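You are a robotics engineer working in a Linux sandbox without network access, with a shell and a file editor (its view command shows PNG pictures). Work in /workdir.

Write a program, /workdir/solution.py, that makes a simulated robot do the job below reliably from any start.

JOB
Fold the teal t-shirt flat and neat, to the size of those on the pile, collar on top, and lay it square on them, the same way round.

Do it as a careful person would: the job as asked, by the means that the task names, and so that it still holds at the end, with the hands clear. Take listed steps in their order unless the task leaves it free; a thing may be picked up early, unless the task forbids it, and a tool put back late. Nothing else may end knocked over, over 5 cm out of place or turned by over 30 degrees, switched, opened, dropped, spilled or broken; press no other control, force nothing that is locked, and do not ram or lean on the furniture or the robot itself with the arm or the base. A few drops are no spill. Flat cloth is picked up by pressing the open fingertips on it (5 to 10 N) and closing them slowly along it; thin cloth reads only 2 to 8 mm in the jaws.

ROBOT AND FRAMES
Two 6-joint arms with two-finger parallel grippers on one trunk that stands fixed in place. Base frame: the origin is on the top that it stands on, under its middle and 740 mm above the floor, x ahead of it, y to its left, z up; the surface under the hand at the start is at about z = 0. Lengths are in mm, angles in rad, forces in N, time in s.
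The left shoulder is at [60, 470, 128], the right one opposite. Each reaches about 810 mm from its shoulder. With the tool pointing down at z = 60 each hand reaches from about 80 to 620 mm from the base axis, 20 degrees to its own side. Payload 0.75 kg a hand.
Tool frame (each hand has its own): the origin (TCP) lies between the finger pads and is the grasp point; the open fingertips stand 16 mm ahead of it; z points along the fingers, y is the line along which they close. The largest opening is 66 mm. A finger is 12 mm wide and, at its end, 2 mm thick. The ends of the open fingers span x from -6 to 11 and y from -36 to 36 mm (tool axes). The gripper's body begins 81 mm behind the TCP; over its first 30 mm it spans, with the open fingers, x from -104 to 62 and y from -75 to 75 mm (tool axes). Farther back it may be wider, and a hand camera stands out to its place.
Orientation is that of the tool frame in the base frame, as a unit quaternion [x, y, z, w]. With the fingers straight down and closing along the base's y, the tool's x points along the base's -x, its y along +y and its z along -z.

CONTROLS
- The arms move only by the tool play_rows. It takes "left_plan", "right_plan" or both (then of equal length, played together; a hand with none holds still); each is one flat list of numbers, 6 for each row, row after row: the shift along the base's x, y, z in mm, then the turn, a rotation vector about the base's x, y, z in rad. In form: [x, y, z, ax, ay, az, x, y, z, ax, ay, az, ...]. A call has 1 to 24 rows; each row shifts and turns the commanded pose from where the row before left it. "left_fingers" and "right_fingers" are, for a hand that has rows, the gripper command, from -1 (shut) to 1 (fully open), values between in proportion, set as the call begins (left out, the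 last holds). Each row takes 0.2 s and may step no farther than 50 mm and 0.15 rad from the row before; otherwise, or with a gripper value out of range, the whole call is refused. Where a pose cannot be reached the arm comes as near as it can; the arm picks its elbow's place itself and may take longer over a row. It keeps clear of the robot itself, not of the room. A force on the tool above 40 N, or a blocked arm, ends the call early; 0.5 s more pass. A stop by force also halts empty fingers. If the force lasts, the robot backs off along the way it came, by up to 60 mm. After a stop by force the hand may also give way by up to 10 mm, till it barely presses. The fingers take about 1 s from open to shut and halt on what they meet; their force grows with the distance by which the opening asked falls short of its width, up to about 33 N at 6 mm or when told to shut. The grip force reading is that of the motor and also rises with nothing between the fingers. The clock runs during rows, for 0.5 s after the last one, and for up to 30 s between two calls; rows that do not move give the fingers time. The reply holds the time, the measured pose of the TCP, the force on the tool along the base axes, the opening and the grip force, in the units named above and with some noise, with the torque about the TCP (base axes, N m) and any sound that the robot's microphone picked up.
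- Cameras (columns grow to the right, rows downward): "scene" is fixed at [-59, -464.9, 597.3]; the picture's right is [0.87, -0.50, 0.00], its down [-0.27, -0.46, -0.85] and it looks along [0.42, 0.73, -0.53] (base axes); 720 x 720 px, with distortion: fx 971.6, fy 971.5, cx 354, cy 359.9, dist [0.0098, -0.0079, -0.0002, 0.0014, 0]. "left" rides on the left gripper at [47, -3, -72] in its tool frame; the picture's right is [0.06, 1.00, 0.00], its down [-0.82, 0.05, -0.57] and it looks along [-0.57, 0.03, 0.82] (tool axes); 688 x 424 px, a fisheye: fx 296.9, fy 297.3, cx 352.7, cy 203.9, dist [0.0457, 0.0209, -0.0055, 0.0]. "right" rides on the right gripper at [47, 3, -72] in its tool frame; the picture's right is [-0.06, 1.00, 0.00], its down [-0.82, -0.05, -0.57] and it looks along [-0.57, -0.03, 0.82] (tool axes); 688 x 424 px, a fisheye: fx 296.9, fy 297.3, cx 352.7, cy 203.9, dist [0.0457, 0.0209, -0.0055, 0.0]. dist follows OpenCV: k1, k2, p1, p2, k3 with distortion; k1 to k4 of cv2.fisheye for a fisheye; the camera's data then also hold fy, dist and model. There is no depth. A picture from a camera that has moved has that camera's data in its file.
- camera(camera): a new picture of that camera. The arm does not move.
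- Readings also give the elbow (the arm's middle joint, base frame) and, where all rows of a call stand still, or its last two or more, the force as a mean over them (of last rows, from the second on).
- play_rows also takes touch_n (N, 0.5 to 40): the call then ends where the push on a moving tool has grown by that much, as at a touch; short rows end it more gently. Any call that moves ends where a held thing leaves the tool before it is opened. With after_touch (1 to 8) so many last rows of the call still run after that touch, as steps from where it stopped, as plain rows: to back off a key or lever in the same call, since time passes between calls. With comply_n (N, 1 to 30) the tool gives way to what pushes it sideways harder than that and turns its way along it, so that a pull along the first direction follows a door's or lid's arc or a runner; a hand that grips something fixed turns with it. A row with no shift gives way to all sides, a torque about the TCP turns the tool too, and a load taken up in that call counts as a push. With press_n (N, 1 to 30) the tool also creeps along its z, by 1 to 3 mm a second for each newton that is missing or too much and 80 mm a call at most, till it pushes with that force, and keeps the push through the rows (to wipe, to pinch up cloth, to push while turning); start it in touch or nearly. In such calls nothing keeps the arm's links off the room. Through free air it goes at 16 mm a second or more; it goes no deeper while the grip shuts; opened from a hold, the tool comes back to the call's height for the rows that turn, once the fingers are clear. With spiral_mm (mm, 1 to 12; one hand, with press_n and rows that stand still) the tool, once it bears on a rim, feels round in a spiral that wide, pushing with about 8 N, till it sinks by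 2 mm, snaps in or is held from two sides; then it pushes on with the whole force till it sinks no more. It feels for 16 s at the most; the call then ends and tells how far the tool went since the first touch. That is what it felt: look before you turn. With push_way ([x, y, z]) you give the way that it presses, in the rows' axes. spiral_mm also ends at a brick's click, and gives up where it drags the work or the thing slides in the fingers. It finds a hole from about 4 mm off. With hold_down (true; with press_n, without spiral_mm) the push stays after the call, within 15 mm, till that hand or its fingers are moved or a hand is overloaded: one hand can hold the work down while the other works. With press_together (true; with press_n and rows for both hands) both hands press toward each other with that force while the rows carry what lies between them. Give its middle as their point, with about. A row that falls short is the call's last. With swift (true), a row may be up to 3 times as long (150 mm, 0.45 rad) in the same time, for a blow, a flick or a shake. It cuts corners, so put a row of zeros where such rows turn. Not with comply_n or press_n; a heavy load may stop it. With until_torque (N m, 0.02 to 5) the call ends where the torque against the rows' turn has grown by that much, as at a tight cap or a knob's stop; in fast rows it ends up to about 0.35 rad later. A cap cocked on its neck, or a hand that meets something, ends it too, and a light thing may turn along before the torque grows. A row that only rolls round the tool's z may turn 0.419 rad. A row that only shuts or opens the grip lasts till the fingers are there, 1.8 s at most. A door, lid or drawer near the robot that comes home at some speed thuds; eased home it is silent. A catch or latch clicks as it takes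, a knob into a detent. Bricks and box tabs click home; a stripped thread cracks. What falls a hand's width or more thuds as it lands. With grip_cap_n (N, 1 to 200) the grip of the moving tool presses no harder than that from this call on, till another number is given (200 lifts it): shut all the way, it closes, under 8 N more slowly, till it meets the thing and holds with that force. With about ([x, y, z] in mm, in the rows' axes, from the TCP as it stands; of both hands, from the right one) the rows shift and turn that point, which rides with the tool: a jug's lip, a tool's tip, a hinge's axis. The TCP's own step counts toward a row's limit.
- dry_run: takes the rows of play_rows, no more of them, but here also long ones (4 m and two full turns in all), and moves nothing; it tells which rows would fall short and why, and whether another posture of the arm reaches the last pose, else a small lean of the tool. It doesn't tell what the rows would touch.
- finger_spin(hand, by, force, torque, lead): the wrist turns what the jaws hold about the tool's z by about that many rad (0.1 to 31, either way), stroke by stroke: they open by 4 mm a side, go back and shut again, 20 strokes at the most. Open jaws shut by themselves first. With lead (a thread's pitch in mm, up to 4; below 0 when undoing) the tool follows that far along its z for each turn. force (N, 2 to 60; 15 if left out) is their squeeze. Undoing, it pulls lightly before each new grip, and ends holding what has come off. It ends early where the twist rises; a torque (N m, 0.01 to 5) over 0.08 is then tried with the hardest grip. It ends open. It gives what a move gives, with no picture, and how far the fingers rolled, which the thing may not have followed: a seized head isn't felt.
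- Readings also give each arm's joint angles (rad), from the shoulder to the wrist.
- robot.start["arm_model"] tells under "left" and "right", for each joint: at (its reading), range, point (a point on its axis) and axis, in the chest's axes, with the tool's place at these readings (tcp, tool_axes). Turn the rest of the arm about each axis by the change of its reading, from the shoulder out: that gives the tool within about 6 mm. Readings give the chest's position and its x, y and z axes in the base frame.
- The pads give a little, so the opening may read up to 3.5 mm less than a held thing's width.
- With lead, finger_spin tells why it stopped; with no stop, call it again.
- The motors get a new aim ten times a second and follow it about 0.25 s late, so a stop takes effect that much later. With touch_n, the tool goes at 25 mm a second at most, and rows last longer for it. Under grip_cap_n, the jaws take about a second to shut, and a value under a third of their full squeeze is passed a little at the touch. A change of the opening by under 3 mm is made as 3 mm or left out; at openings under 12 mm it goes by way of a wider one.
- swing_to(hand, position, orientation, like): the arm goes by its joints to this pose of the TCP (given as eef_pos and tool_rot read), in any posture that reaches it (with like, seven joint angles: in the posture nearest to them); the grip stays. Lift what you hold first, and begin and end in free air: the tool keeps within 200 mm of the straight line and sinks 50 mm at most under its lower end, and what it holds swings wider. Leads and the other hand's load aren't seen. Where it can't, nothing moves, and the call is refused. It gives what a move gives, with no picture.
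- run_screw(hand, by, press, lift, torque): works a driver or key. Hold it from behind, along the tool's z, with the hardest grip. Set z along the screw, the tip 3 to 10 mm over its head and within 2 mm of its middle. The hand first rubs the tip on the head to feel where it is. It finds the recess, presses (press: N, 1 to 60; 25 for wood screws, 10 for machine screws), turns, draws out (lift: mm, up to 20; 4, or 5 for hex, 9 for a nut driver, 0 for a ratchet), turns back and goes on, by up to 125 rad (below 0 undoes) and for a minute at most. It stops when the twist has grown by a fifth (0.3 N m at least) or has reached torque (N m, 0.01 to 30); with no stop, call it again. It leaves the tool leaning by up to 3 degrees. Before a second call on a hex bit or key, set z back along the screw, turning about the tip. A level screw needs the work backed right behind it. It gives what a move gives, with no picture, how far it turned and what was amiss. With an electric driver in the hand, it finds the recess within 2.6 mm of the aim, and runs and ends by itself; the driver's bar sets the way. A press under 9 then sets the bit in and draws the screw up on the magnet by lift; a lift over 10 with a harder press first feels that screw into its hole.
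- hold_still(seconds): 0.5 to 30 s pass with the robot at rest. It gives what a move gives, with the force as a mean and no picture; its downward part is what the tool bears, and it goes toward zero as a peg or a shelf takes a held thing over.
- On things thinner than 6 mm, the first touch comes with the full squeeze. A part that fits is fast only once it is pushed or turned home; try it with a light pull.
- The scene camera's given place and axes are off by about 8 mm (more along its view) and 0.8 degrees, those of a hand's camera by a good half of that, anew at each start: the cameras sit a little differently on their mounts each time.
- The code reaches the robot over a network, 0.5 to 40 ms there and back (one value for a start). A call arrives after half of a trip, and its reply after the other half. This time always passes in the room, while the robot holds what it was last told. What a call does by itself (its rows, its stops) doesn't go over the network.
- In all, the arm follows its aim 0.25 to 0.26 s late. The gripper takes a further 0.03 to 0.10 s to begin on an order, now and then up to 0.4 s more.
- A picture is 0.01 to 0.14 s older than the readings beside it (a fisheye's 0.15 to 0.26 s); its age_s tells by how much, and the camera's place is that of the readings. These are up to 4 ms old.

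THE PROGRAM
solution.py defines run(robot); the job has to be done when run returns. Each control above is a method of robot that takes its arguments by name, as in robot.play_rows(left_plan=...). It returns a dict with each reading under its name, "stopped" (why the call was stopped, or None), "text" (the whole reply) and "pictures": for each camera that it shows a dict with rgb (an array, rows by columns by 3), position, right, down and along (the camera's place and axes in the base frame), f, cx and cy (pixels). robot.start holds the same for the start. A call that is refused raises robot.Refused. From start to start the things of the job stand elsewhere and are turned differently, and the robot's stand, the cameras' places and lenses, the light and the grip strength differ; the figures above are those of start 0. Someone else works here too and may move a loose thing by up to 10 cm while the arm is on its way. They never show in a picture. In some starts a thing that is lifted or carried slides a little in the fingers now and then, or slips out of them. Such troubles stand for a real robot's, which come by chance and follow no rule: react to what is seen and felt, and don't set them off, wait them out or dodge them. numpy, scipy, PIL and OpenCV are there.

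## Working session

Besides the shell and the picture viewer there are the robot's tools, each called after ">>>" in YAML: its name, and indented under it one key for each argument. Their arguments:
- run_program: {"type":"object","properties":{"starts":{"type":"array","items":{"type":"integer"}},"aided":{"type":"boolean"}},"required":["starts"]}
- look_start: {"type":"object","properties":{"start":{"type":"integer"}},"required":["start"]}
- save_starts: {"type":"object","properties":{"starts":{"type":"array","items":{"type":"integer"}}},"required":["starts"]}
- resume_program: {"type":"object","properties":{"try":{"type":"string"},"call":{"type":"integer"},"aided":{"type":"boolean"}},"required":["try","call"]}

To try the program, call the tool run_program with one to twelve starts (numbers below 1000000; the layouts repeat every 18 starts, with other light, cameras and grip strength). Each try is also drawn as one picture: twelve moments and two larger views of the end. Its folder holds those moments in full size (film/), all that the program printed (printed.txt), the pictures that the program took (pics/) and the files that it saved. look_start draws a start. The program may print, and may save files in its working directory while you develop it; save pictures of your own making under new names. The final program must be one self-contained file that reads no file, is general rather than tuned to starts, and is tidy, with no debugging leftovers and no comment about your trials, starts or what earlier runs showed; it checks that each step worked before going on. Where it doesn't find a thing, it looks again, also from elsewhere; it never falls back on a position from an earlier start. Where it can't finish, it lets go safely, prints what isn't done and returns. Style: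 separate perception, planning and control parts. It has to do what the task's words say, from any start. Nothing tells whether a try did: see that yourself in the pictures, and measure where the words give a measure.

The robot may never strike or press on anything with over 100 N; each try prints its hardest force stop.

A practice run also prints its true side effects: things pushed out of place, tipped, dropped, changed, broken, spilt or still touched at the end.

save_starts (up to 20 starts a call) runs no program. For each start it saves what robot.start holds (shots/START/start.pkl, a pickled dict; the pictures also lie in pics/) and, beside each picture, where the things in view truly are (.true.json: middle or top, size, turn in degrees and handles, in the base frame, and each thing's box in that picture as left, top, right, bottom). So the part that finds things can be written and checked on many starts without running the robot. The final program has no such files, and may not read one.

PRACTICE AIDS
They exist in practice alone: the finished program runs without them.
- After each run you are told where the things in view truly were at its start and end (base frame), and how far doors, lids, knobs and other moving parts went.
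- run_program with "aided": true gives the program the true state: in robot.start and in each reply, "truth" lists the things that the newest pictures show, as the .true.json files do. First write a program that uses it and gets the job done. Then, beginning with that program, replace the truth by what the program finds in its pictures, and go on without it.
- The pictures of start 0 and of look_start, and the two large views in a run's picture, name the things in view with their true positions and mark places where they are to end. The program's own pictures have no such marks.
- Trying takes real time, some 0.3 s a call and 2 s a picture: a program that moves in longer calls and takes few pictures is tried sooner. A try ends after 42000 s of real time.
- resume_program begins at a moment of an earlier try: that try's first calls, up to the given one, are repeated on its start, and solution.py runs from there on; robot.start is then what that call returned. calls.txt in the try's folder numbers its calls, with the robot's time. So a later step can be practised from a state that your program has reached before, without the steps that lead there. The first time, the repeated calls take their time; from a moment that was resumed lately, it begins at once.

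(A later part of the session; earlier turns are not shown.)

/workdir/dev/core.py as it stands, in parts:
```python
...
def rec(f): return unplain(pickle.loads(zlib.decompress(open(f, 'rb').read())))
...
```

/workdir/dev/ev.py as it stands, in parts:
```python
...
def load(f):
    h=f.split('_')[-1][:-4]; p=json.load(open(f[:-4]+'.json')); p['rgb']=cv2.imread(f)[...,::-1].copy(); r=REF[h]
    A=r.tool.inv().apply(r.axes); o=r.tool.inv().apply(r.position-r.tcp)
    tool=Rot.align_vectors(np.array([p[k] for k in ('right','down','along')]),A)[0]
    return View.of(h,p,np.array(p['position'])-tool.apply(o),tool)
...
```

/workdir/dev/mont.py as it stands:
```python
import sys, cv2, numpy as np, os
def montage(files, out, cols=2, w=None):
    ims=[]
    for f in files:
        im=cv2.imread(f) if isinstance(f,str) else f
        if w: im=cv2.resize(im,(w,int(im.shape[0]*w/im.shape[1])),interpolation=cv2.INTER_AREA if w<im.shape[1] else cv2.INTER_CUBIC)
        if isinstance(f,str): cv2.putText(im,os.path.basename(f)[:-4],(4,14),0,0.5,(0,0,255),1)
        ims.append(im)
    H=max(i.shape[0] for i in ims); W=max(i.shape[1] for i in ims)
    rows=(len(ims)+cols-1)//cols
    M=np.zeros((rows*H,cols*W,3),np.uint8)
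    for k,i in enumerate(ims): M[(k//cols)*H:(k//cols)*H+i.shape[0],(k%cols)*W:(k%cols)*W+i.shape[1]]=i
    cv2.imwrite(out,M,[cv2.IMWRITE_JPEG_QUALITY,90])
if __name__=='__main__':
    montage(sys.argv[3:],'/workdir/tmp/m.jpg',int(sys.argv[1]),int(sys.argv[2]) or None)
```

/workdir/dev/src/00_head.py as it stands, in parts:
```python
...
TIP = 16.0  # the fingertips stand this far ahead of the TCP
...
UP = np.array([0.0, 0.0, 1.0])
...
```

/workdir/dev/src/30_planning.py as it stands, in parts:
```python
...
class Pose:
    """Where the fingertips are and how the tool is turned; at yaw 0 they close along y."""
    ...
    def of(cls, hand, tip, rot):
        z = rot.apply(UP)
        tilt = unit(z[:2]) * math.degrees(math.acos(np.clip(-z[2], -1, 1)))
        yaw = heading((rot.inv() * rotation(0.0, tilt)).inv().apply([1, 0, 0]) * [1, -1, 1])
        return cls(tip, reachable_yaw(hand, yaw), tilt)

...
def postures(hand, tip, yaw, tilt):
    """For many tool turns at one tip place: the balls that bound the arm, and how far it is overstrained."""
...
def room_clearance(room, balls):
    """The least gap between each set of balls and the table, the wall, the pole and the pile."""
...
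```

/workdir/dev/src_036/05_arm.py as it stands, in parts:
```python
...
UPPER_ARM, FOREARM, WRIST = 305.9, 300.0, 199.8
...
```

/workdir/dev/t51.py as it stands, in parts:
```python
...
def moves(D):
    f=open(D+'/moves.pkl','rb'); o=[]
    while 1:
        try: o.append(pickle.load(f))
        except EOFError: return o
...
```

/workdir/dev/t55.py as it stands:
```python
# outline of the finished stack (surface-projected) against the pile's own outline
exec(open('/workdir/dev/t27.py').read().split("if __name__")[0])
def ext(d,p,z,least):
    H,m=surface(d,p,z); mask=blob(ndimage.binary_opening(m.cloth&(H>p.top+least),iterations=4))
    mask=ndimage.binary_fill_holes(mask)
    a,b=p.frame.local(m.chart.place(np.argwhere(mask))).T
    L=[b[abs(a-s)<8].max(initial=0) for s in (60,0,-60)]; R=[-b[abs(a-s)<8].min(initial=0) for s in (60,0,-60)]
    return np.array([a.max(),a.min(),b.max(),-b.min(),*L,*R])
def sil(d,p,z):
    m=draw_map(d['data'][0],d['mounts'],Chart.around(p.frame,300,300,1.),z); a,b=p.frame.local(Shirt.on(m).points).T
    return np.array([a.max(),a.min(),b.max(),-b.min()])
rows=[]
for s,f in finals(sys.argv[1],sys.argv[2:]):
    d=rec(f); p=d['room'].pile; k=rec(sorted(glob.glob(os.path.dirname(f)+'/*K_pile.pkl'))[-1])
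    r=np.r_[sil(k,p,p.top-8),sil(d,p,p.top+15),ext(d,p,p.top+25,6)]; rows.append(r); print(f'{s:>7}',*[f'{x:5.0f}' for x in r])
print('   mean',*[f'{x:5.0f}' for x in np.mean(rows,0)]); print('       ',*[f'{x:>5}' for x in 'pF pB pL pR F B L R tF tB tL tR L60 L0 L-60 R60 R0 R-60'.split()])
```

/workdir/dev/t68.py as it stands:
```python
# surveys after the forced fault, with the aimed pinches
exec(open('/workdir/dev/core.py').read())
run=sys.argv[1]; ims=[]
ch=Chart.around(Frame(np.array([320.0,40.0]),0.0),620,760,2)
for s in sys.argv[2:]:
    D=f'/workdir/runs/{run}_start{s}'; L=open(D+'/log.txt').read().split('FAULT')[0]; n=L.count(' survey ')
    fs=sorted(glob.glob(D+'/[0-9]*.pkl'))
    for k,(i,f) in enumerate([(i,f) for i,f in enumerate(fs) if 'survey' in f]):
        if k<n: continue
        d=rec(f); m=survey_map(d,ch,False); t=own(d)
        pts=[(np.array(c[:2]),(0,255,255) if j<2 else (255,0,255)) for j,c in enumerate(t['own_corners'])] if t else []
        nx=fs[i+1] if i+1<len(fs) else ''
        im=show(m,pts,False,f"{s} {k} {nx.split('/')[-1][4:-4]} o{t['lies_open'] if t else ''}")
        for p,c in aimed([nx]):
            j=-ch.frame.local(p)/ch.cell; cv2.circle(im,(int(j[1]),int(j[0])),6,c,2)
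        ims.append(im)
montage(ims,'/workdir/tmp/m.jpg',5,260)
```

View /workdir/tmp/m.jpg

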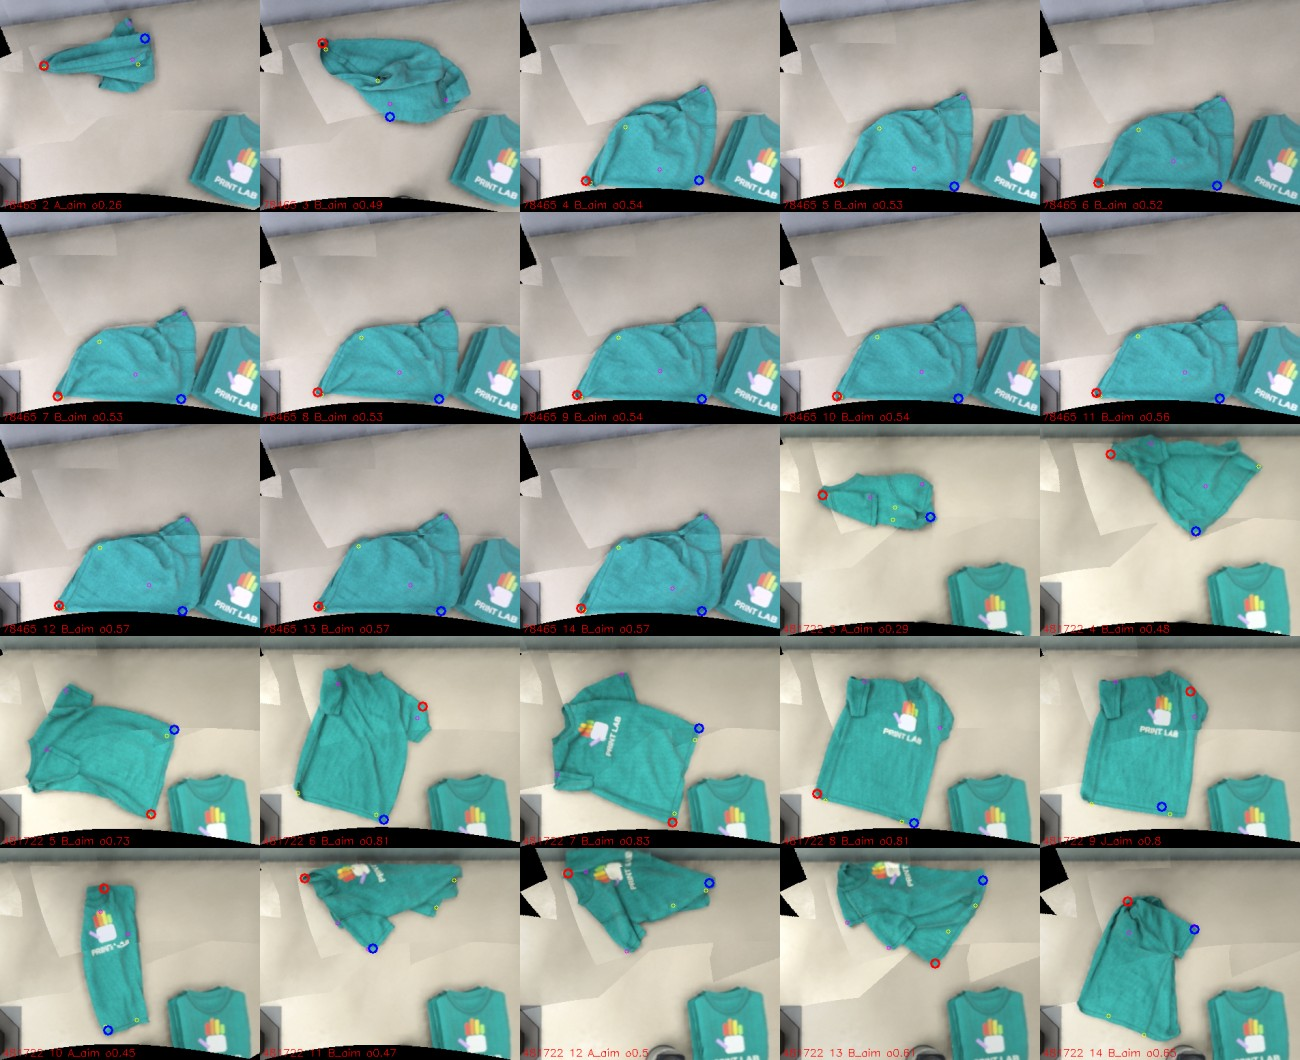

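```bash
cd /workdir/dev; python3 t68.py 037 228590 334595; grep -n "!!" /workdir/runs/037_start334595/log.txt | head -20; tail -45 /workdir/runs/037_start334595/log.txt | cut -c1-250
```

```text
55:   !! K 310.8 right hand out of reach, appro row 4 (row 4: the arm is stretched; short by 10.0 mm and 0.052 rad)
56:   !! K 311.8 right hand out of reach, appro row 1 (row 1: the arm is stretched; short by 6.0 mm and 0.052 rad)
96:   !! B 541.7 right hand out of reach, appro row 1 (row 1: joint 2 at its end (1 is at the shoulder); short by 11.0 mm and 0.0 rad)
106:   !! B 591.7 right hand out of reach, appro row 1 (row 1: joint 2 at its end (1 is at the shoulder); short by 8.0 mm and 0.0 rad)
115:   !! B 635.0 right hand out of reach, appro row 2 (row 2: joint 2 at its end (1 is at the shoulder); short by 8.0 mm and 0.0 rad)
120:   !! B 662.8 right hand out of reach, appro row 2 (row 2: joint 2 at its end (1 is at the shoulder); short by 11.0 mm and 0.0 rad)
123:   !! B 667.8 right hand out of reach, appro row 1 (row 1: joint 2 at its end (1 is at the shoulder); short by 11.0 mm and 0.0 rad)
130:   !! B 701.1 right hand out of reach, appro row 2 (row 2: joint 2 at its end (1 is at the shoulder); short by 14.0 mm and 0.0 rad)
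B shut t=540.9 w=3646 | l [430 251  -5] e=[-1.9 -5.6  3.5] yaw=-45 tilt=[0 0] g=2.1 F=[ 1 -2  9] | r [115 263  -5] e=[12.7  3.   8.8] yaw=76 tilt=[10 39] g=2.7 F=[1 2 8]
   !! B 541.7 right hand out of reach, appro row 1 (row 1: joint 2 at its end (1 is at the shoulder); short by 11.0 mm and 0.0 rad)
B at t=541.7 w=3653 | l [428 245  24] e=[  0.7   3.4 -14.1] yaw=-44 tilt=[-1  1] g=2.1 F=[ 0  1 -3] | r [128 266  29] e=[-7.5 -1.4 -8.4] yaw=76 tilt=[10 38] g=2.7 F=[  0 -11   3]
B at t=548.9 w=3703 | l [553 208 433] e=[ 0.2 -0.1 -3.4] yaw=41 tilt=[ 48 -21] g=1.7 F=[-6  2 -5] | r [527 -92 438] e=[-3.7  2.1 -7.8] yaw=160 tilt=[30 55] g=2.5 F=[-9 -5 -8]
B at t=555.3 w=3756 | l [130 245  28] e=[ 2.   0.7 -1.7] yaw=40 tilt=[31  5] g=1.7 F=[ 0 -1  2] | r [103 -55  33] e=[1.4 0.1 1.7] yaw=161 tilt=[15 22] g=2.5 F=[0 1 3]
B at t=557.3 w=3780 | l [115 246   3] e=[ 1.  -1.1 -0.9] yaw=40 tilt=[22  5] g=1.7 F=[ 0 -1  2] | r [ 88 -53   8] e=[ 0.2 -0.9 -2.6] yaw=190 tilt=[-2 -3] g=2.5 F=[ 0 -6  0]
J survey t=575.9 w=3822 open=0.93 top=20.0 own=[[113, 252, 6], [386, 287, 1], [564, -12, 4], [97, -68, 12]] neck=[343.0, -136.0, -1.0]
J plan t=575.9 w=3825 flatten cost 1104 end [array([121., 230.,   8.]), array([ 86., -41.,   8.])]
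B aim t=584.2 w=3833 shift=[ 1.  0. -1.  4.] differs=[0.6 1.2]
B pressed t=588.6 w=3855 | l [395 283  -2] e=[0.4 0.3 0.5] yaw=-38 tilt=[1 0] g=32.9 F=[ 0  0 11] | r [123 262  -2] e=[0.6 3.1 5.6] yaw=78 tilt=[ 8 39] g=33.1 F=[ 0 11  8]
B shut t=591.0 w=3878 | l [395 283  -2] e=[-1.2 -2.9  0.3] yaw=-38 tilt=[1 0] g=2.3 F=[ 1 -1  9] | r [123 262  -2] e=[11.8  2.5  5.7] yaw=77 tilt=[ 9 39] g=2.7 F=[ 2 10  9]
   !! B 591.7 right hand out of reach, appro row 1 (row 1: joint 2 at its end (1 is at the shoulder); short by 8.0 mm and 0.0 rad)
B at t=591.7 w=3886 | l [394 280  23] e=[ -0.    2.1 -13.9] yaw=-38 tilt=[-1  1] g=2.3 F=[ 0  0 -3] | r [135 264  29] e=[-5.2  0.5 -2.4] yaw=77 tilt=[ 9 38] g=2.7 F=[ 0 -6  3]
A survey t=609.5 w=3934 open=0.94 top=19.0 own=[[113, 256, 6], [400, 294, 9], [560, -10, 5], [94, -69, 9]] neck=[341.0, -131.0, 1.0]
A plan t=609.5 w=3937 flatten cost 1122 end [array([122., 234.,   7.]), array([ 85., -44.,   7.])]
B aim t=618.0 w=3944 shift=[ 0.  0. -1.  8.] differs=[0.6 1.1]
B pressed t=622.3 w=3961 | l [399 290  -3] e=[1.1 0.9 0.6] yaw=-38 tilt=[0 0] g=33.1 F=[-1  0 12] | r [123 272  -3] e=[ 1.2  1.5 12.3] yaw=77 tilt=[10 41] g=33.1 F=[ 0 -3  3]
B shut t=625.0 w=3991 | l [399 290  -3] e=[-1.1 -2.9  0.8] yaw=-38 tilt=[0 0] g=2.9 F=[-1 -1  8] | r [123 272  -3] e=[1.  1.6 5. ] yaw=77 tilt=[10 41] g=0.4 F=[  0 -11   9]
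B pressed t=630.6 w=4042 | r [127 269  -3] e=[-4.9  3.5  7.3] yaw=78 tilt=[ 9 43] g=33.4 F=[ 0 13  4]
B shut t=634.1 w=4078 | r [127 269  -3] e=[4.1 6.5 7.1] yaw=77 tilt=[10 44] g=2.1 F=[ 2 10 11]
   !! B 635.0 right hand out of reach, appro row 2 (row 2: joint 2 at its end (1 is at the shoulder); short by 8.0 mm and 0.0 rad)
B at t=635.0 w=4085 | l [398 287  23] e=[ 0.2  3.6 -4.7] yaw=-38 tilt=[-1  0] g=2.9 F=[ 0 -1 -4] | r [131 275  29] e=[-1.4  0.7 10.9] yaw=76 tilt=[10 43] g=2.1 F=[ 0 -2  2]
A survey t=652.5 w=4127 open=0.94 top=18.0 own=[[115, 266, 7], [407, 302, 9], [557, -3, 4], [89, -56, 8]] neck=[335.0, -122.0, 1.0]
A plan t=652.5 w=4129 flatten cost 1133 end [array([122., 237.,   7.]), array([ 85., -47.,   7.])]
B aim t=660.2 w=4136 shift=[ 1.  0. -1.  9.] differs=[0.6 1.4]
   !! B 662.8 right hand out of reach, appro row 2 (row 2: joint 2 at its end (1 is at the shoulder); short by 11.0 mm and 0.0 rad)
B pressed t=664.3 w=4149 | l [408 294  -3] e=[ 1.1 -1.   1.1] yaw=-38 tilt=[1 0] g=33.1 F=[-1  1 12] | r [125 281  -3] e=[ 0.1 -1.2  8.1] yaw=77 tilt=[11 44] g=32.5 F=[-1  3  4]
B shut t=667.0 w=4168 | l [408 294  -3] e=[ 0.  -4.2  1. ] yaw=-39 tilt=[1 0] g=2.9 F=[-1  0  8] | r [125 281  -3] e=[1.4 0.9 7.1] yaw=77 tilt=[11 45] g=1.3 F=[0 9 8]
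   !! B 667.8 right hand out of reach, appro row 1 (row 1: joint 2 at its end (1 is at the shoulder); short by 11.0 mm and 0.0 rad)
B at t=667.8 w=4172 | l [408 290  23] e=[  0.2   1.2 -14.5] yaw=-39 tilt=[-1  1] g=2.9 F=[ 1  0 -3] | r [126 282  29] e=[  0.3  -3.5 -17.2] yaw=77 tilt=[11 43] g=1.3 F=[ -1 -12   2]
A survey t=685.5 w=4214 open=0.95 top=18.0 own=[[114, 275, 7], [411, 306, 9], [556, -2, 5], [89, -48, 8]] neck=[334.0, -118.0, 1.0]
A plan t=685.5 w=4216 flatten cost 1159 end [array([123., 240.,   7.]), array([ 85., -50.,   7.])]
B aim t=694.0 w=4224 shift=[1. 0. 0. 9.] differs=[0.5 1.4]
B pressed t=698.1 w=4234 | l [413 298  -3] e=[ 0.5 -0.3  1. ] yaw=-39 tilt=[0 0] g=33.1 F=[-3  2 12] | r [123 289  -3] e=[1.  3.  7.9] yaw=81 tilt=[ 8 49] g=33.1 F=[-1 10  8]
B shut t=700.2 w=4252 | l [413 298  -3] e=[-1.1 -4.2  1. ] yaw=-40 tilt=[0 0] g=3.0 F=[-1 -1  8] | r [123 289  -3] e=[14.8  2.   8.1] yaw=80 tilt=[ 9 49] g=1.3 F=[1 0 9]
   !! B 701.1 right hand out of reach, appro row 2 (row 2: joint 2 at its end (1 is at the shoulder); short by 14.0 mm and 0.0 rad)
B at t=701.1 w=4259 | l [412 293  23] e=[ 0.1  3.3 -3.2] yaw=-40 tilt=[-2  1] g=3.0 F=[ 0 -1 -4] | r [138 291  30] e=[-10.6  -2.5 -11. ] yaw=81 tilt=[ 8 47] g=1.3 F=[  0 -10   1]
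A survey t=718.8 w=4298 open=0.95 top=21.0 own=[[121, 281, 3], [417, 313, 12], [560, -1, 4], [90, -37, 8]] neck=[334.0, -111.0, 1.0]
A plan t=718.8 w=4301 stretch cost 398 end [array([480., 325.,  32.]), array([ 480., -125.,   32.])]
A aim t=731.5 w=4310 shift=[ 1.  0. -5.  2.] differs=[0.9 1. ]
A pressed t=735.7 w=4324 | l [139 270  -3] e=[-1.4 -0.4  2.4] yaw=10 tilt=[-15  -3] g=43.3 F=[0 0 7] | r [556   1  -3] e=[ 0.8  2.1 -0.6] yaw=190 tilt=[36  7] g=42.9 F=[5 6 6]
A shut t=738.9 w=4350 | l [139 270  -3] e=[-1.1 -1.4  2.5] yaw=10 tilt=[-15  -3] g=3.2 F=[ 1 -1  8] | r [556   1  -3] e=[-1.7  5.8 -0.4] yaw=190 tilt=[36  8] g=2.9 F=[-2 -1  8]
A at t=740.0 w=4359 | l [138 268  25] e=[0.6 0.4 0.2] yaw=10 tilt=[-15  -2] g=3.0 F=[ 0  0 -4] | r [555   7  22] e=[ 1.1 -0.1  7.4] yaw=190 tilt=[35  6] g=2.9 F=[ -8 -10   0]
A at t=744.3 w=4387 | l [210 323 368] e=[-2.   0.1  3.7] yaw=10 tilt=[ -7 -25] g=3.0 F=[ 2 -1  3] | r [ 210 -123  366] e=[ 4.9 -1.5  0. ] yaw=190 tilt=[1 8] g=2.9 F=[4 8 6]
A at t=748.7 w=4413 | l [480 323  33] e=[-0.  -0.6 -1.7] yaw=10 tilt=[-1  0] g=3.0 F=[-5  2  1] | r [ 480 -123   31] e=[-2.2 -0.8 -0. ] yaw=190 tilt=[-1  0] g=2.9 F=[-9 -7 -1]
```

View /workdir/tmp/m.jpg

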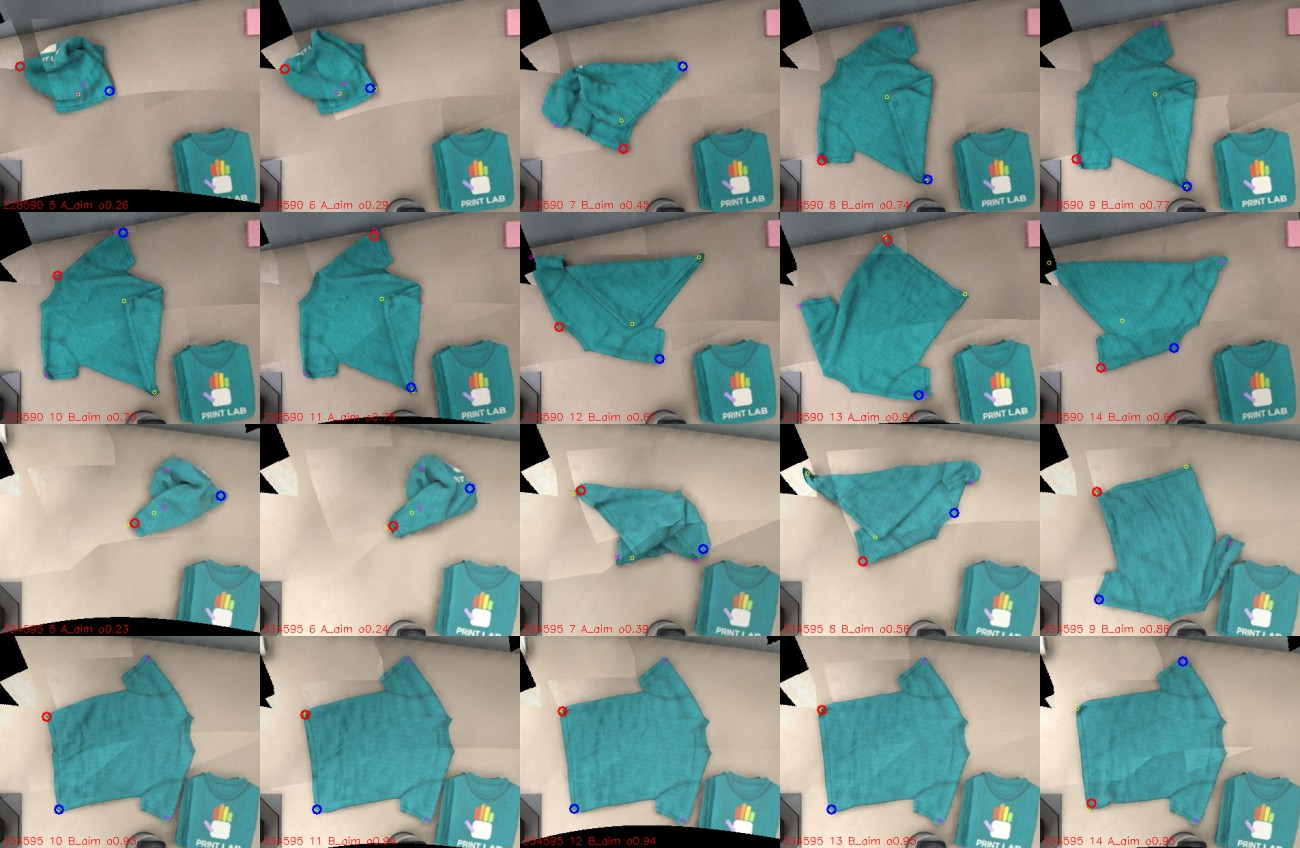

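```bash
cd /workdir/dev; cat t27.py | head -50; python3 t27.py 037 2>&1 | tail -15; python3 t55.py 037 2>&1 | tail -15
```

```text
exec(open('/workdir/dev/core.py').read())
def sweep(views,chart,heights):
    cost=[]
    G=[cv2.cvtColor(v.rgb,cv2.COLOR_RGB2GRAY).astype(np.float32) for v in views]
    G=[cv2.GaussianBlur(g,(0,0),.8)-cv2.GaussianBlur(g,(0,0),4) for g in G]; G=[g/np.sqrt(cv2.GaussianBlur(g*g,(0,0),5)+1) for g in G]
    for z in heights:
        P=chart.points(z); S=[v.sample(g,P) for v,g in zip(views,G)]; W=[v.sample(v.clear*255,P)>250 for v in views]
        num=sum(S[i]*S[j]*(W[i]&W[j]) for i,j in itertools.combinations(range(len(S)),2)); den=sum((W[i]&W[j])*1. for i,j in itertools.combinations(range(len(S)),2))
        cost.append(cv2.GaussianBlur(num.astype(np.float32),(0,0),7/chart.cell)/(cv2.GaussianBlur(den,(0,0),7/chart.cell)+.05))
    return heights[np.argmax(cost,0)].astype(np.float32)
def surface(d,p,z):
    ch=Chart.around(p.frame,290,290,1.0); H=sweep(d['data'][0],ch,np.arange(z-35,z+35,1.5)); H=ndimage.median_filter(H,11)
    P=np.dstack([ch.points(),H]); ch2=replace(ch); ch2.points=lambda h:P
    return H,draw_map(d['data'][0],d['mounts'],ch2,0)
def finals(run,S=()):
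    """first Z look after each stacking"""
    for s in S or sorted([f.split('start')[1] for f in glob.glob(f'/workdir/runs/{run}_start*')],key=int):
        fs=sorted(glob.glob(f'/workdir/runs/{run}_start{s}/[0-9]*.pkl'))
        for a,b in zip(fs,fs[1:]):
            if b.endswith(os.environ.get('ST','Z')+'_pile.pkl') and not a.endswith(b[-10:]): yield s,b
if __name__=='__main__':
  ims=[]
  for s,f in finals(sys.argv[1],sys.argv[2:]):
    d=rec(f); p=d['room'].pile; H,m=surface(d,p,p.top+25); c=145; core=H[c-85:c+80,c-70:c+70]-p.top
    top=draw_map(d['data'][0],d['mounts'],Chart.around(p.frame,290,290,1.0),p.top+22); im=show(top,[],False,f'{s} L{int(s)%18}'); cv2.rectangle(im,(int(c-p.width/2),int(c-p.length/2)),(int(c+p.width/2),int(c+p.length/2)),(0,0,255),1); ims.append(im)
    im=cv2.applyColorMap(np.clip((H-p.top)*5,0,255).astype(np.uint8),cv2.COLORMAP_JET); im[~m.cloth]=255; ims.append(im)
    ch=find_chest(top,p); t=own(d); txt=f"{s} L{int(s)%18} h{np.percentile(core,[5,50,95]).round().astype(int)} sd {core.std():.1f}"
    if ch: txt+=f" print {p.frame.local(ch.origin).round().astype(int)} {ch.angle-p.frame.angle:.0f} err {stacking_error(top,ch,p):.0f}"
    if t:
        q=max([t for t in d['truth'] if 'folded' in t['name']],key=lambda t:t['top_z']); L=lambda x:p.frame.local(x).round().astype(int).tolist()
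        txt+=f" thick {t['top_z']-q['top_z']:.0f} neck {L(t['neck'])} hem {L(t['own_corners'][:2])} sl {L(t['own_corners'][2:])}"
    print(txt)
  montage(ims,'/workdir/tmp/m.jpg',6,265)
89624 L2 h[20 32 42] sd 7.9 print [1 0] 0 err 12 thick 36 neck [103, 8] hem [[86, 22], [69, -57]] sl [[19, 56], [18, -53]]
142601 L5 h[23 34 41] sd 7.6 print [  8 -11] 0 err 11 thick 38 neck [101, -4] hem [[85, 48], [66, -34]] sl [[29, 60], [41, -41]]
144745 L7 h[21 35 41] sd 6.2 print [ 2 -9] -3 err 15 thick 35 neck [97, -20] hem [[80, 13], [91, -48]] sl [[31, 46], [35, -16]]
551665 L1 h[20 34 47] sd 8.4 print [ -2 -10] -1 err 14 thick 37 neck [89, -9] hem [[95, 39], [93, -62]] sl [[35, 33], [31, -3]]
600690 L12 h[20 32 42] sd 6.7 print [6 3] 5 err 14 thick 36 neck [98, 17] hem [[87, 49], [70, -25]] sl [[25, 66], [31, -45]]
779134 L4 h[20 31 47] sd 8.0 print [-1  9] 0 err 9 thick 50 neck [94, 15] hem [[102, 40], [96, -61]] sl [[20, 56], [-10, -69]]
981846 L0 h[20 35 44] sd 7.8 print [-4  8] 5 err 18 thick 42 neck [84, 24] hem [[99, 45], [53, -27]] sl [[-2, 58], [-43, -53]]
983138 L14 h[21 32 38] sd 6.5 print [0 0] 2 err 10 thick 35 neck [100, 5] hem [[95, 23], [95, -70]] sl [[-2, 65], [22, -54]]
  89624   114  -112    92    94   115  -114    86   105   114  -105    88   104    88    79    82   101    96    86
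 142601   113  -109    93    91   116  -111    95    90   116  -111    92    94    87    84    84    94    78    83
 144745   112  -111    94    92   117  -114    91   105   117  -113    93   101    81    84    83    94    86    80
 551665   112  -111    93    93   111  -110    88   107   110  -106    86   100    79    75    82    96    88    80
 600690   115  -110    94    93   118  -110   105    83   119  -109    95    86    94    91    84    85    85    79
 779134   113  -112    90    96   112  -115    88    99   109  -110    88    98    87    81    82    96    94    74
 981846   111  -112    92    93   109  -118    85    92   106  -119    81    89    72    79    81    89    84    78
 983138   114  -109    91    94   117  -110   100   101   115  -113    94    95    93    87    83    89    90    78
   mean   113  -111    92    93   114  -113    92    98   113  -111    90    96    85    82    83    93    88    80
           pF    pB    pL    pR     F     B     L     R    tF    tB    tL    tR   L60    L0  L-60   R60    R0  R-60
```

View /workdir/tmp/m.jpg

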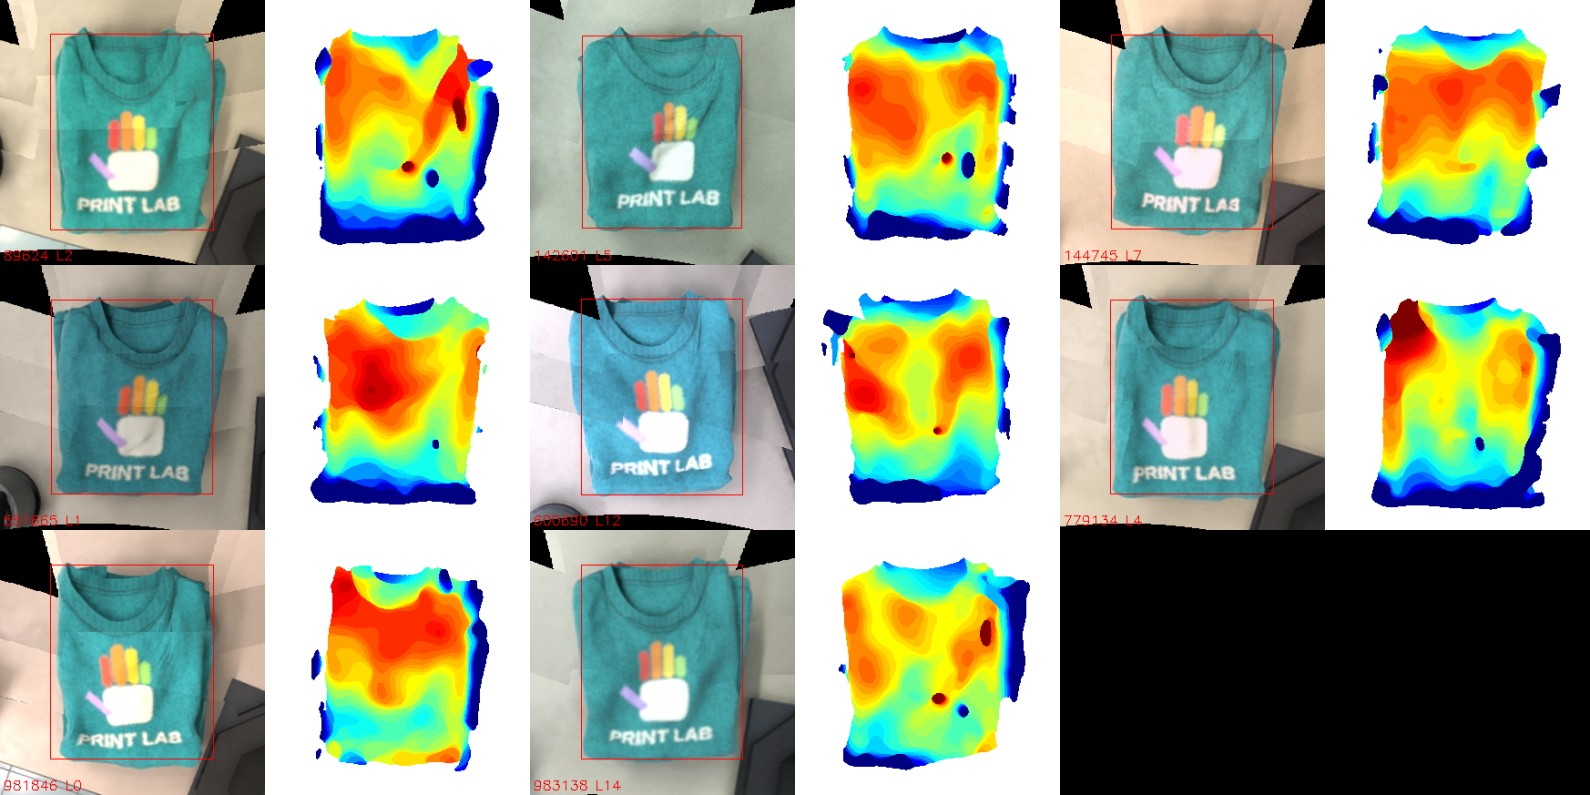

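```bash
cd /workdir/dev; cat > t72.py <<'EOF'
exec(open('/workdir/dev/core.py').read())
for s in sys.argv[2:]:
    f=open(f'/workdir/runs/{sys.argv[1]}_start{s}/moves.pkl','rb'); M=[]
    while True:
        try: M.append(pickle.load(f))
        except EOFError: break
    d=rec(sorted(glob.glob(f'/workdir/runs/{sys.argv[1]}_start{s}/[0-9]*.pkl'))[-1]); room=d['room']
    print(s,'wall',room.wall,'pile',room.pile.frame)
    for i,(st,k,r) in enumerate(M):
        if r.get('stopped'):
            h='right' if 'right hand' in r['stopped'] else 'left'
            for j in (i-1,i):
                q=M[j][2]; tool=Rot.from_quat(q[h+'_tool_rot']); tcp=np.array(q[h+'_eef_pos'])
                p=Pose.of(h,tcp+TIP*tool.apply(UP),tool); balls,strain=postures(h,p.tip,np.array([p.yaw]),p.tilt[None])
                print('  ',st,q['t'],h,'tcp',tcp,'elbow',q[h+'_elbow'],'wrist',tcp-WRIST*tool.apply(UP),'F',q[h+'_force'],'J',q[h+'_joint angles'],'gap',room_clearance(room,balls).round(),'strain',strain.round())
            print('     rows',np.round(np.reshape(k[h+'_plan'],(-1,6))[:4],2).tolist(), r['stopped'][:40]); print('     ',r['text'][:0])
EOF
python3 t72.py 037 334595 981846 481722
```

```text
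334595 wall Frame(origin=array([612.4, -75.2]), angle=np.float64(-7.0)) pile Frame(origin=array([ 104.2, -194.5]), angle=np.float64(-9.0))
   B 591.7 right tcp [129.5 254.7  43.7] elbow [82.1, -168.1, 170.9] wrist [104.3 130.  197.8] F [-0.3, -6.3, 3.4] J [1.497, 1.232, 0.0, 0.25, -0.098, 0.976, 0.204] gap [44.] strain [21.]
   B 592.8 right tcp [126.9 232.2  26.7] elbow [84.9, -174.0, 200.9] wrist [110.1 124.5 194.2] F [-1.3, -14.0, 0.5] J [1.487, 1.133, 0.0, 0.463, -0.047, 0.972, 0.169] gap [48.] strain [12.]
     rows [[2.21, -15.4, 43.45, -0.02, 0.03, 0.01], [1.7, -17.86, 24.25, -0.02, 0.03, 0.01], [1.6, -17.87, 24.25, -0.02, 0.03, 0.01], [1.55, -17.88, 24.25, -0.02, 0.03, 0.01]] stopped in row 3 (right hand): the force
      
   B 635.0 right tcp [129.1 265.1  57. ] elbow [81.1, -168.0, 170.0] wrist [101.5 129.8 201.4] F [-0.1, -1.7, 1.8] J [1.501, 1.239, 0.0, 0.227, -0.115, 0.922, 0.225] gap [42.] strain [20.]
   B 636.1 right tcp [128.1 243.5  29.5] elbow [83.9, -173.8, 199.1] wrist [108.6 125.4 189.5] F [-0.5, -13.5, -0.1] J [1.489, 1.14, 0.0, 0.466, -0.065, 0.897, 0.188] gap [47.] strain [13.]
     rows [[1.88, -17.52, 34.22, -0.04, 0.03, 0.01], [1.46, -18.78, 21.55, -0.04, 0.03, 0.01], [1.38, -18.79, 21.54, -0.04, 0.03, 0.01], [1.35, -18.79, 21.53, -0.04, 0.03, 0.01]] stopped in row 3 (right hand): the force
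      
   B 667.8 right tcp [126.2 267.8  28.4] elbow [77.9, -168.1, 173.0] wrist [ 95.5 131.5 171.2] F [-0.6, -11.6, 2.3] J [1.511, 1.227, 0.0, 0.351, -0.157, 0.801, 0.267] gap [37.] strain [18.]
   B 668.9 right tcp [131.2 240.4  28.4] elbow [81.0, -176.0, 209.1] wrist [102.  122.3 186.9] F [-0.1, -7.6, 1.4] J [1.501, 1.105, 0.0, 0.539, -0.14, 0.855, 0.241] gap [42.] strain [9.]
     rows [[1.55, -15.79, 42.94, -0.04, 0.01, -0.0], [1.19, -17.92, 27.05, -0.04, 0.01, 0.0], [1.11, -17.92, 27.06, -0.04, 0.01, 0.0], [1.07, -17.91, 27.05, -0.04, 0.01, 0.0]] stopped in row 4 (right hand): the force
      
   B 701.1 right tcp [128.2 277.1  35.3] elbow [83.0, -168.1, 174.1] wrist [105.9 130.6 169.4] F [0.1, -10.1, 1.1] J [1.494, 1.225, 0.0, 0.361, -0.084, 0.724, 0.155] gap [45.] strain [18.]
   B 702.2 right tcp [134.2 252.4  27.2] elbow [89.0, -177.0, 209.0] wrist [117.8 119.4 175.4] F [-0.9, -13.1, 0.1] J [1.473, 1.105, 0.0, 0.579, -0.026, 0.724, 0.113] gap [50.] strain [6.]
     rows [[2.43, -16.99, 37.34, -0.02, 0.03, 0.01], [2.03, -18.32, 25.66, -0.02, 0.03, 0.01], [1.91, -18.33, 25.68, -0.02, 0.03, 0.01], [1.84, -18.33, 25.7, -0.02, 0.03, 0.01]] stopped in row 3 (right hand): the force
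      
   B 704.3 right tcp [135.6 281.3  41.6] elbow [84.9, -168.0, 173.1] wrist [109.7 130.7 170.3] F [-0.5, -11.7, 1.0] J [1.489, 1.227, 0.0, 0.353, -0.103, 0.695, 0.162] gap [48.] strain [19.]
   B 705.6 right tcp [124.3 263.4  28.8] elbow [79.0, -175.0, 207.9] wrist [ 98.7 121.2 166.8] F [-0.5, -5.2, 2.2] J [1.504, 1.11, 0.0, 0.599, -0.138, 0.634, 0.201] gap [39.] strain [6.]
     rows [[-9.21, -6.48, 23.19, -0.0, -0.0, -0.0], [-1.41, -8.17, 15.87, -0.0, -0.0, -0.0], [-1.47, -8.18, 15.88, -0.0, -0.0, -0.0], [-1.05, -5.73, 11.12, -0.0, 0.0, -0.0]] stopped in row 4 (right hand): the force
      
981846 wall Frame(origin=array([635.8,  38.9]), angle=np.float64(3.5)) pile Frame(origin=array([ 145.8, -227.8]), angle=np.float64(22.0))
   B 274.4 right tcp [132.5 253.9  57.1] elbow [84.0, -171.1, 187.9] wrist [108.3 126.8 209.3] F [0.7, -9.0, 1.0] J [1.491, 1.176, 0.0, 0.325, -0.086, 0.942, 0.201] gap [47.] strain [16.]
   B 275.4 right tcp [134.6 225.8  24.7] elbow [90.8, -176.9, 209.0] wrist [121.6 121.4 194.6] F [-0.6, -11.5, 0.6] J [1.466, 1.107, 0.0, 0.513, -0.012, 0.967, 0.143] gap [49.] strain [10.]
     rows [[2.7, -20.35, 39.09, -0.04, 0.04, 0.01], [2.31, -21.27, 26.36, -0.04, 0.04, 0.02], [2.26, -21.19, 26.38, -0.04, 0.04, 0.02], [2.28, -21.14, 26.37, -0.04, 0.04, 0.02]] stopped in row 3 (right hand): the force
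      
481722 wall Frame(origin=array([597. ,   5.2]), angle=np.float64(0.5)) pile Frame(origin=array([  99.3, -166.3]), angle=np.float64(6.720010941414331))
   B 622.3 left tcp [529.6 295.1  39.1] elbow [225.2, 397.1, 375.1] wrist [463.2 290.5 227.5] F [0.3, -0.7, -3.8] J [0.419, 0.435, 0.0, 1.649, -0.227, 0.77, -2.646] gap [31.] strain [0.]
   B 625.1 left tcp [583.4 133.4 278.1] elbow [201.1, 354.0, 373.1] wrist [431.4 164.  404.1] F [5.7, -6.2, 2.6] J [0.689, 0.445, 0.0, 1.023, -0.483, 0.908, -2.435] gap [27.] strain [0.]
     rows [[8.24, -11.13, 25.27, -0.0, -0.07, 0.0], [8.34, -11.11, 25.4, -0.0, -0.07, 0.0], [8.35, -11.05, 25.35, -0.0, -0.07, 0.0], [8.37, -10.99, 25.3, -0.0, -0.07, 0.0]] stopped in row 12 (left hand): the force
      
```

```bash
cd /workdir/dev; cp -r src src_037; cat core.py; cat t71.py; cat ed.py; cat ev.py | head -40
```

```text
import glob, pickle, time, sys, os
for _f in sorted(glob.glob('/workdir/dev/src/[0-4]*.py')): exec(compile(open(_f).read(), _f, 'exec'))
sys.path.insert(0,'/workdir/dev')
from mont import montage
np.set_printoptions(suppress=True,precision=1,linewidth=170)
def show(m, pts=(), mask=None, text=''):
    T=m.rgb[...,::-1].copy()
    if mask is not False: cv2.drawContours(T,cv2.findContours((m.cloth if mask is None else mask).astype(np.uint8),cv2.RETR_LIST,cv2.CHAIN_APPROX_NONE)[0],-1,(0,255,255),1)
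    for p,c in pts:
        i=-m.chart.frame.local(p)/m.chart.cell; cv2.circle(T,(int(round(i[1])),int(round(i[0]))),3,c,1)
    cv2.putText(T,text,(3,T.shape[0]-6),0,.5,(0,0,255),1)
    return T
import zlib
def unplain(o):
    if isinstance(o, tuple) and len(o) == 2 and isinstance(o[0], str):
        if o[0] == 'Rot': return Rot.from_quat(o[1])
        cls = globals()[o[0]]
        return cls(**{k: unplain(v) for k, v in o[1].items() if k in cls.__dataclass_fields__})
    if isinstance(o, dict): return {k: unplain(v) for k, v in o.items()}
    if isinstance(o, list): return [unplain(v) for v in o]
    return o
def rec(f): return unplain(pickle.loads(zlib.decompress(open(f, 'rb').read())))
def own(d):
    for t in d['truth'] or []:
        if 'own_corners' in t: return t
def survey_map(d, chart=None, hide=True):
    return draw_map(d['data'][0], d['mounts'], chart or TABLE_CHART, d['room'].table + 5, d['room'] if hide else None)
import json
def layout(n):
    th={}
    for c in ['scene','left','right']:
        for t in json.load(open(f'/workdir/shots/{n}/pics/000_{c}.true.json'))['things']: th[(t['name'],tuple(t['centre']))]=t
    p=max([t for t in th.values() if 'folded' in t['name']],key=lambda t:t['top_z']); c=np.array(p['corners'])[:,:2]; cs=c[np.argsort(c[:,0])]; d=cs[2]+cs[3]-cs[0]-cs[1]
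    f=Frame(c.mean(0),heading(d)); f=Frame(f.point(7),f.angle)
    return Room(p['top_z']-60,Frame(np.array([580.,0]),0.),Pile(f,213,176,p['top_z']-3))
def plain(o):
    if isinstance(o, Rot): return ('Rot', o.as_quat())
    if hasattr(o, '__dataclass_fields__'): return (type(o).__name__, {k: plain(getattr(o, k)) for k in o.__dataclass_fields__})
    if isinstance(o, dict): return {k: plain(v) for k, v in o.items()}
    if isinstance(o, (list, tuple)): return [plain(v) for v in o]
    return o

def aimed(fs): return [(g.centre,c) for x in fs if 'aim' in x for g,c in zip(rec(x)['data'][1].values(),((0,0,255),(255,0,0)))]
# what the planner would do on recorded surveys after faults
exec(open('/workdir/dev/core.py').read())
run=sys.argv[1]; ims=[]
ch=Chart.around(Frame(np.array([320.0,40.0]),0.0),620,760,2)
for s in sys.argv[2:]:
    D=f'/workdir/runs/{run}_start{s}'; L=open(D+'/log.txt').read().split('FAULT')[0]; n=L.count(' survey '); before=None
    for k,f in enumerate(sorted(glob.glob(D+'/*survey.pkl'))):
        if k<n: continue
        d=rec(f); m=survey_map(d,ch,False); sh=before=find_shirt(d['data'][0],d['mounts'],d['room'],before)
        p=plan_next(d['room'],sh,['start','slip']+['stretch']*(k>n))
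        im=show(m,[],False,f"{s} {k} {p.name} {p.cost:.0f} a{sh.area/SHIRT_AREA:.2f} {int(sh.unmoved)}")
        for g,c in zip(p.handling.grasps.values(),((0,0,255),(255,0,0))):
            j=-ch.frame.local(g.centre)/ch.cell; cv2.circle(im,(int(j[1]),int(j[0])),6,c,2)
        ims.append(im)
montage(ims,'/workdir/tmp/m.jpg',5,320)
def sub(p,*pairs):
    p='/workdir/dev/'+p; s=open(p).read()
    for a,b in pairs:
        assert a in s,(p,a)
        s=s.replace(a,b)
    open(p,'w').write(s)
def between(p,a,b,new):
    p='/workdir/dev/'+p; s=open(p).read(); i=s.index(a); j=s.index(b,i) if b else len(s)
    open(p,'w').write(s[:i]+new+s[j:])
# rebuilds *_K_survey.pkl and *_Z_pile.pkl of clean runs from their pictures
exec(open('/workdir/dev/core.py').read())
from multiprocessing import Pool
REF={v.hand:v for v in rec('/workdir/runs/019_start868606/001__first.pkl')['data'][0]}
def load(f):
    h=f.split('_')[-1][:-4]; p=json.load(open(f[:-4]+'.json')); p['rgb']=cv2.imread(f)[...,::-1].copy(); r=REF[h]
    A=r.tool.inv().apply(r.axes); o=r.tool.inv().apply(r.position-r.tcp)
    tool=Rot.align_vectors(np.array([p[k] for k in ('right','down','along')]),A)[0]
    return View.of(h,p,np.array(p['position'])-tool.apply(o),tool)
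def do(D):
    fs=[f for f in sorted(glob.glob(D+'/pics/*.png')) if '/000_' not in f and 'scene' not in f]
    V=[load(f) for f in fs]; seq=''.join(v.hand[0] for v in V)
    i=seq.index('lrlrlrlrrrr'); first=V[i:i+8]
    mounts,places=adjust_mounts(first,{h:find_mount([v for v in first if v.hand==h]) for h in HANDS})
    V=[mounts[v.hand].corrected(v) for v in V]; room=Room()
    room.wall=find_wall(draw_map(V[i:i+8],mounts,TABLE_CHART,0)) or room.wall
    r=find_pile(V[i:i+8],mounts,places); room.pile=find_folded(draw_map(V[i+8:i+11],mounts,Chart.around(r.frame,460,460,1.),r.top),r.top); room.table=r.top-55
    def save(n,name,views): open(f'{D}/{n:03d}_{name}.pkl','wb').write(zlib.compress(pickle.dumps(plain(dict(data=[views],room=room,mounts=mounts,truth=None))),1))
    import re
    for m in list(re.finditer('rrrlll',seq))[1:]:
        k=m.start(); p=room.pile; fr=find_chest(draw_map(V[k:k+3],mounts,Chart.around(p.frame,460,460,1.),p.top),p)
        if fr: room.pile=replace(p,frame=fr)
        save(k,'K_pile',V[k:k+3]); save(k+3,'K_survey',V[k+3:k+6])
    if seq.endswith('rrr'): save(len(V),'Z_pile',V[-3:])
    open(D+'/log.txt','a').close()
    return D[-6:],len(seq)
if __name__=='__main__':
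    print(Pool(4).map(do,sorted(glob.glob(f'/workdir/runs/{sys.argv[1]}_start*'))))
```

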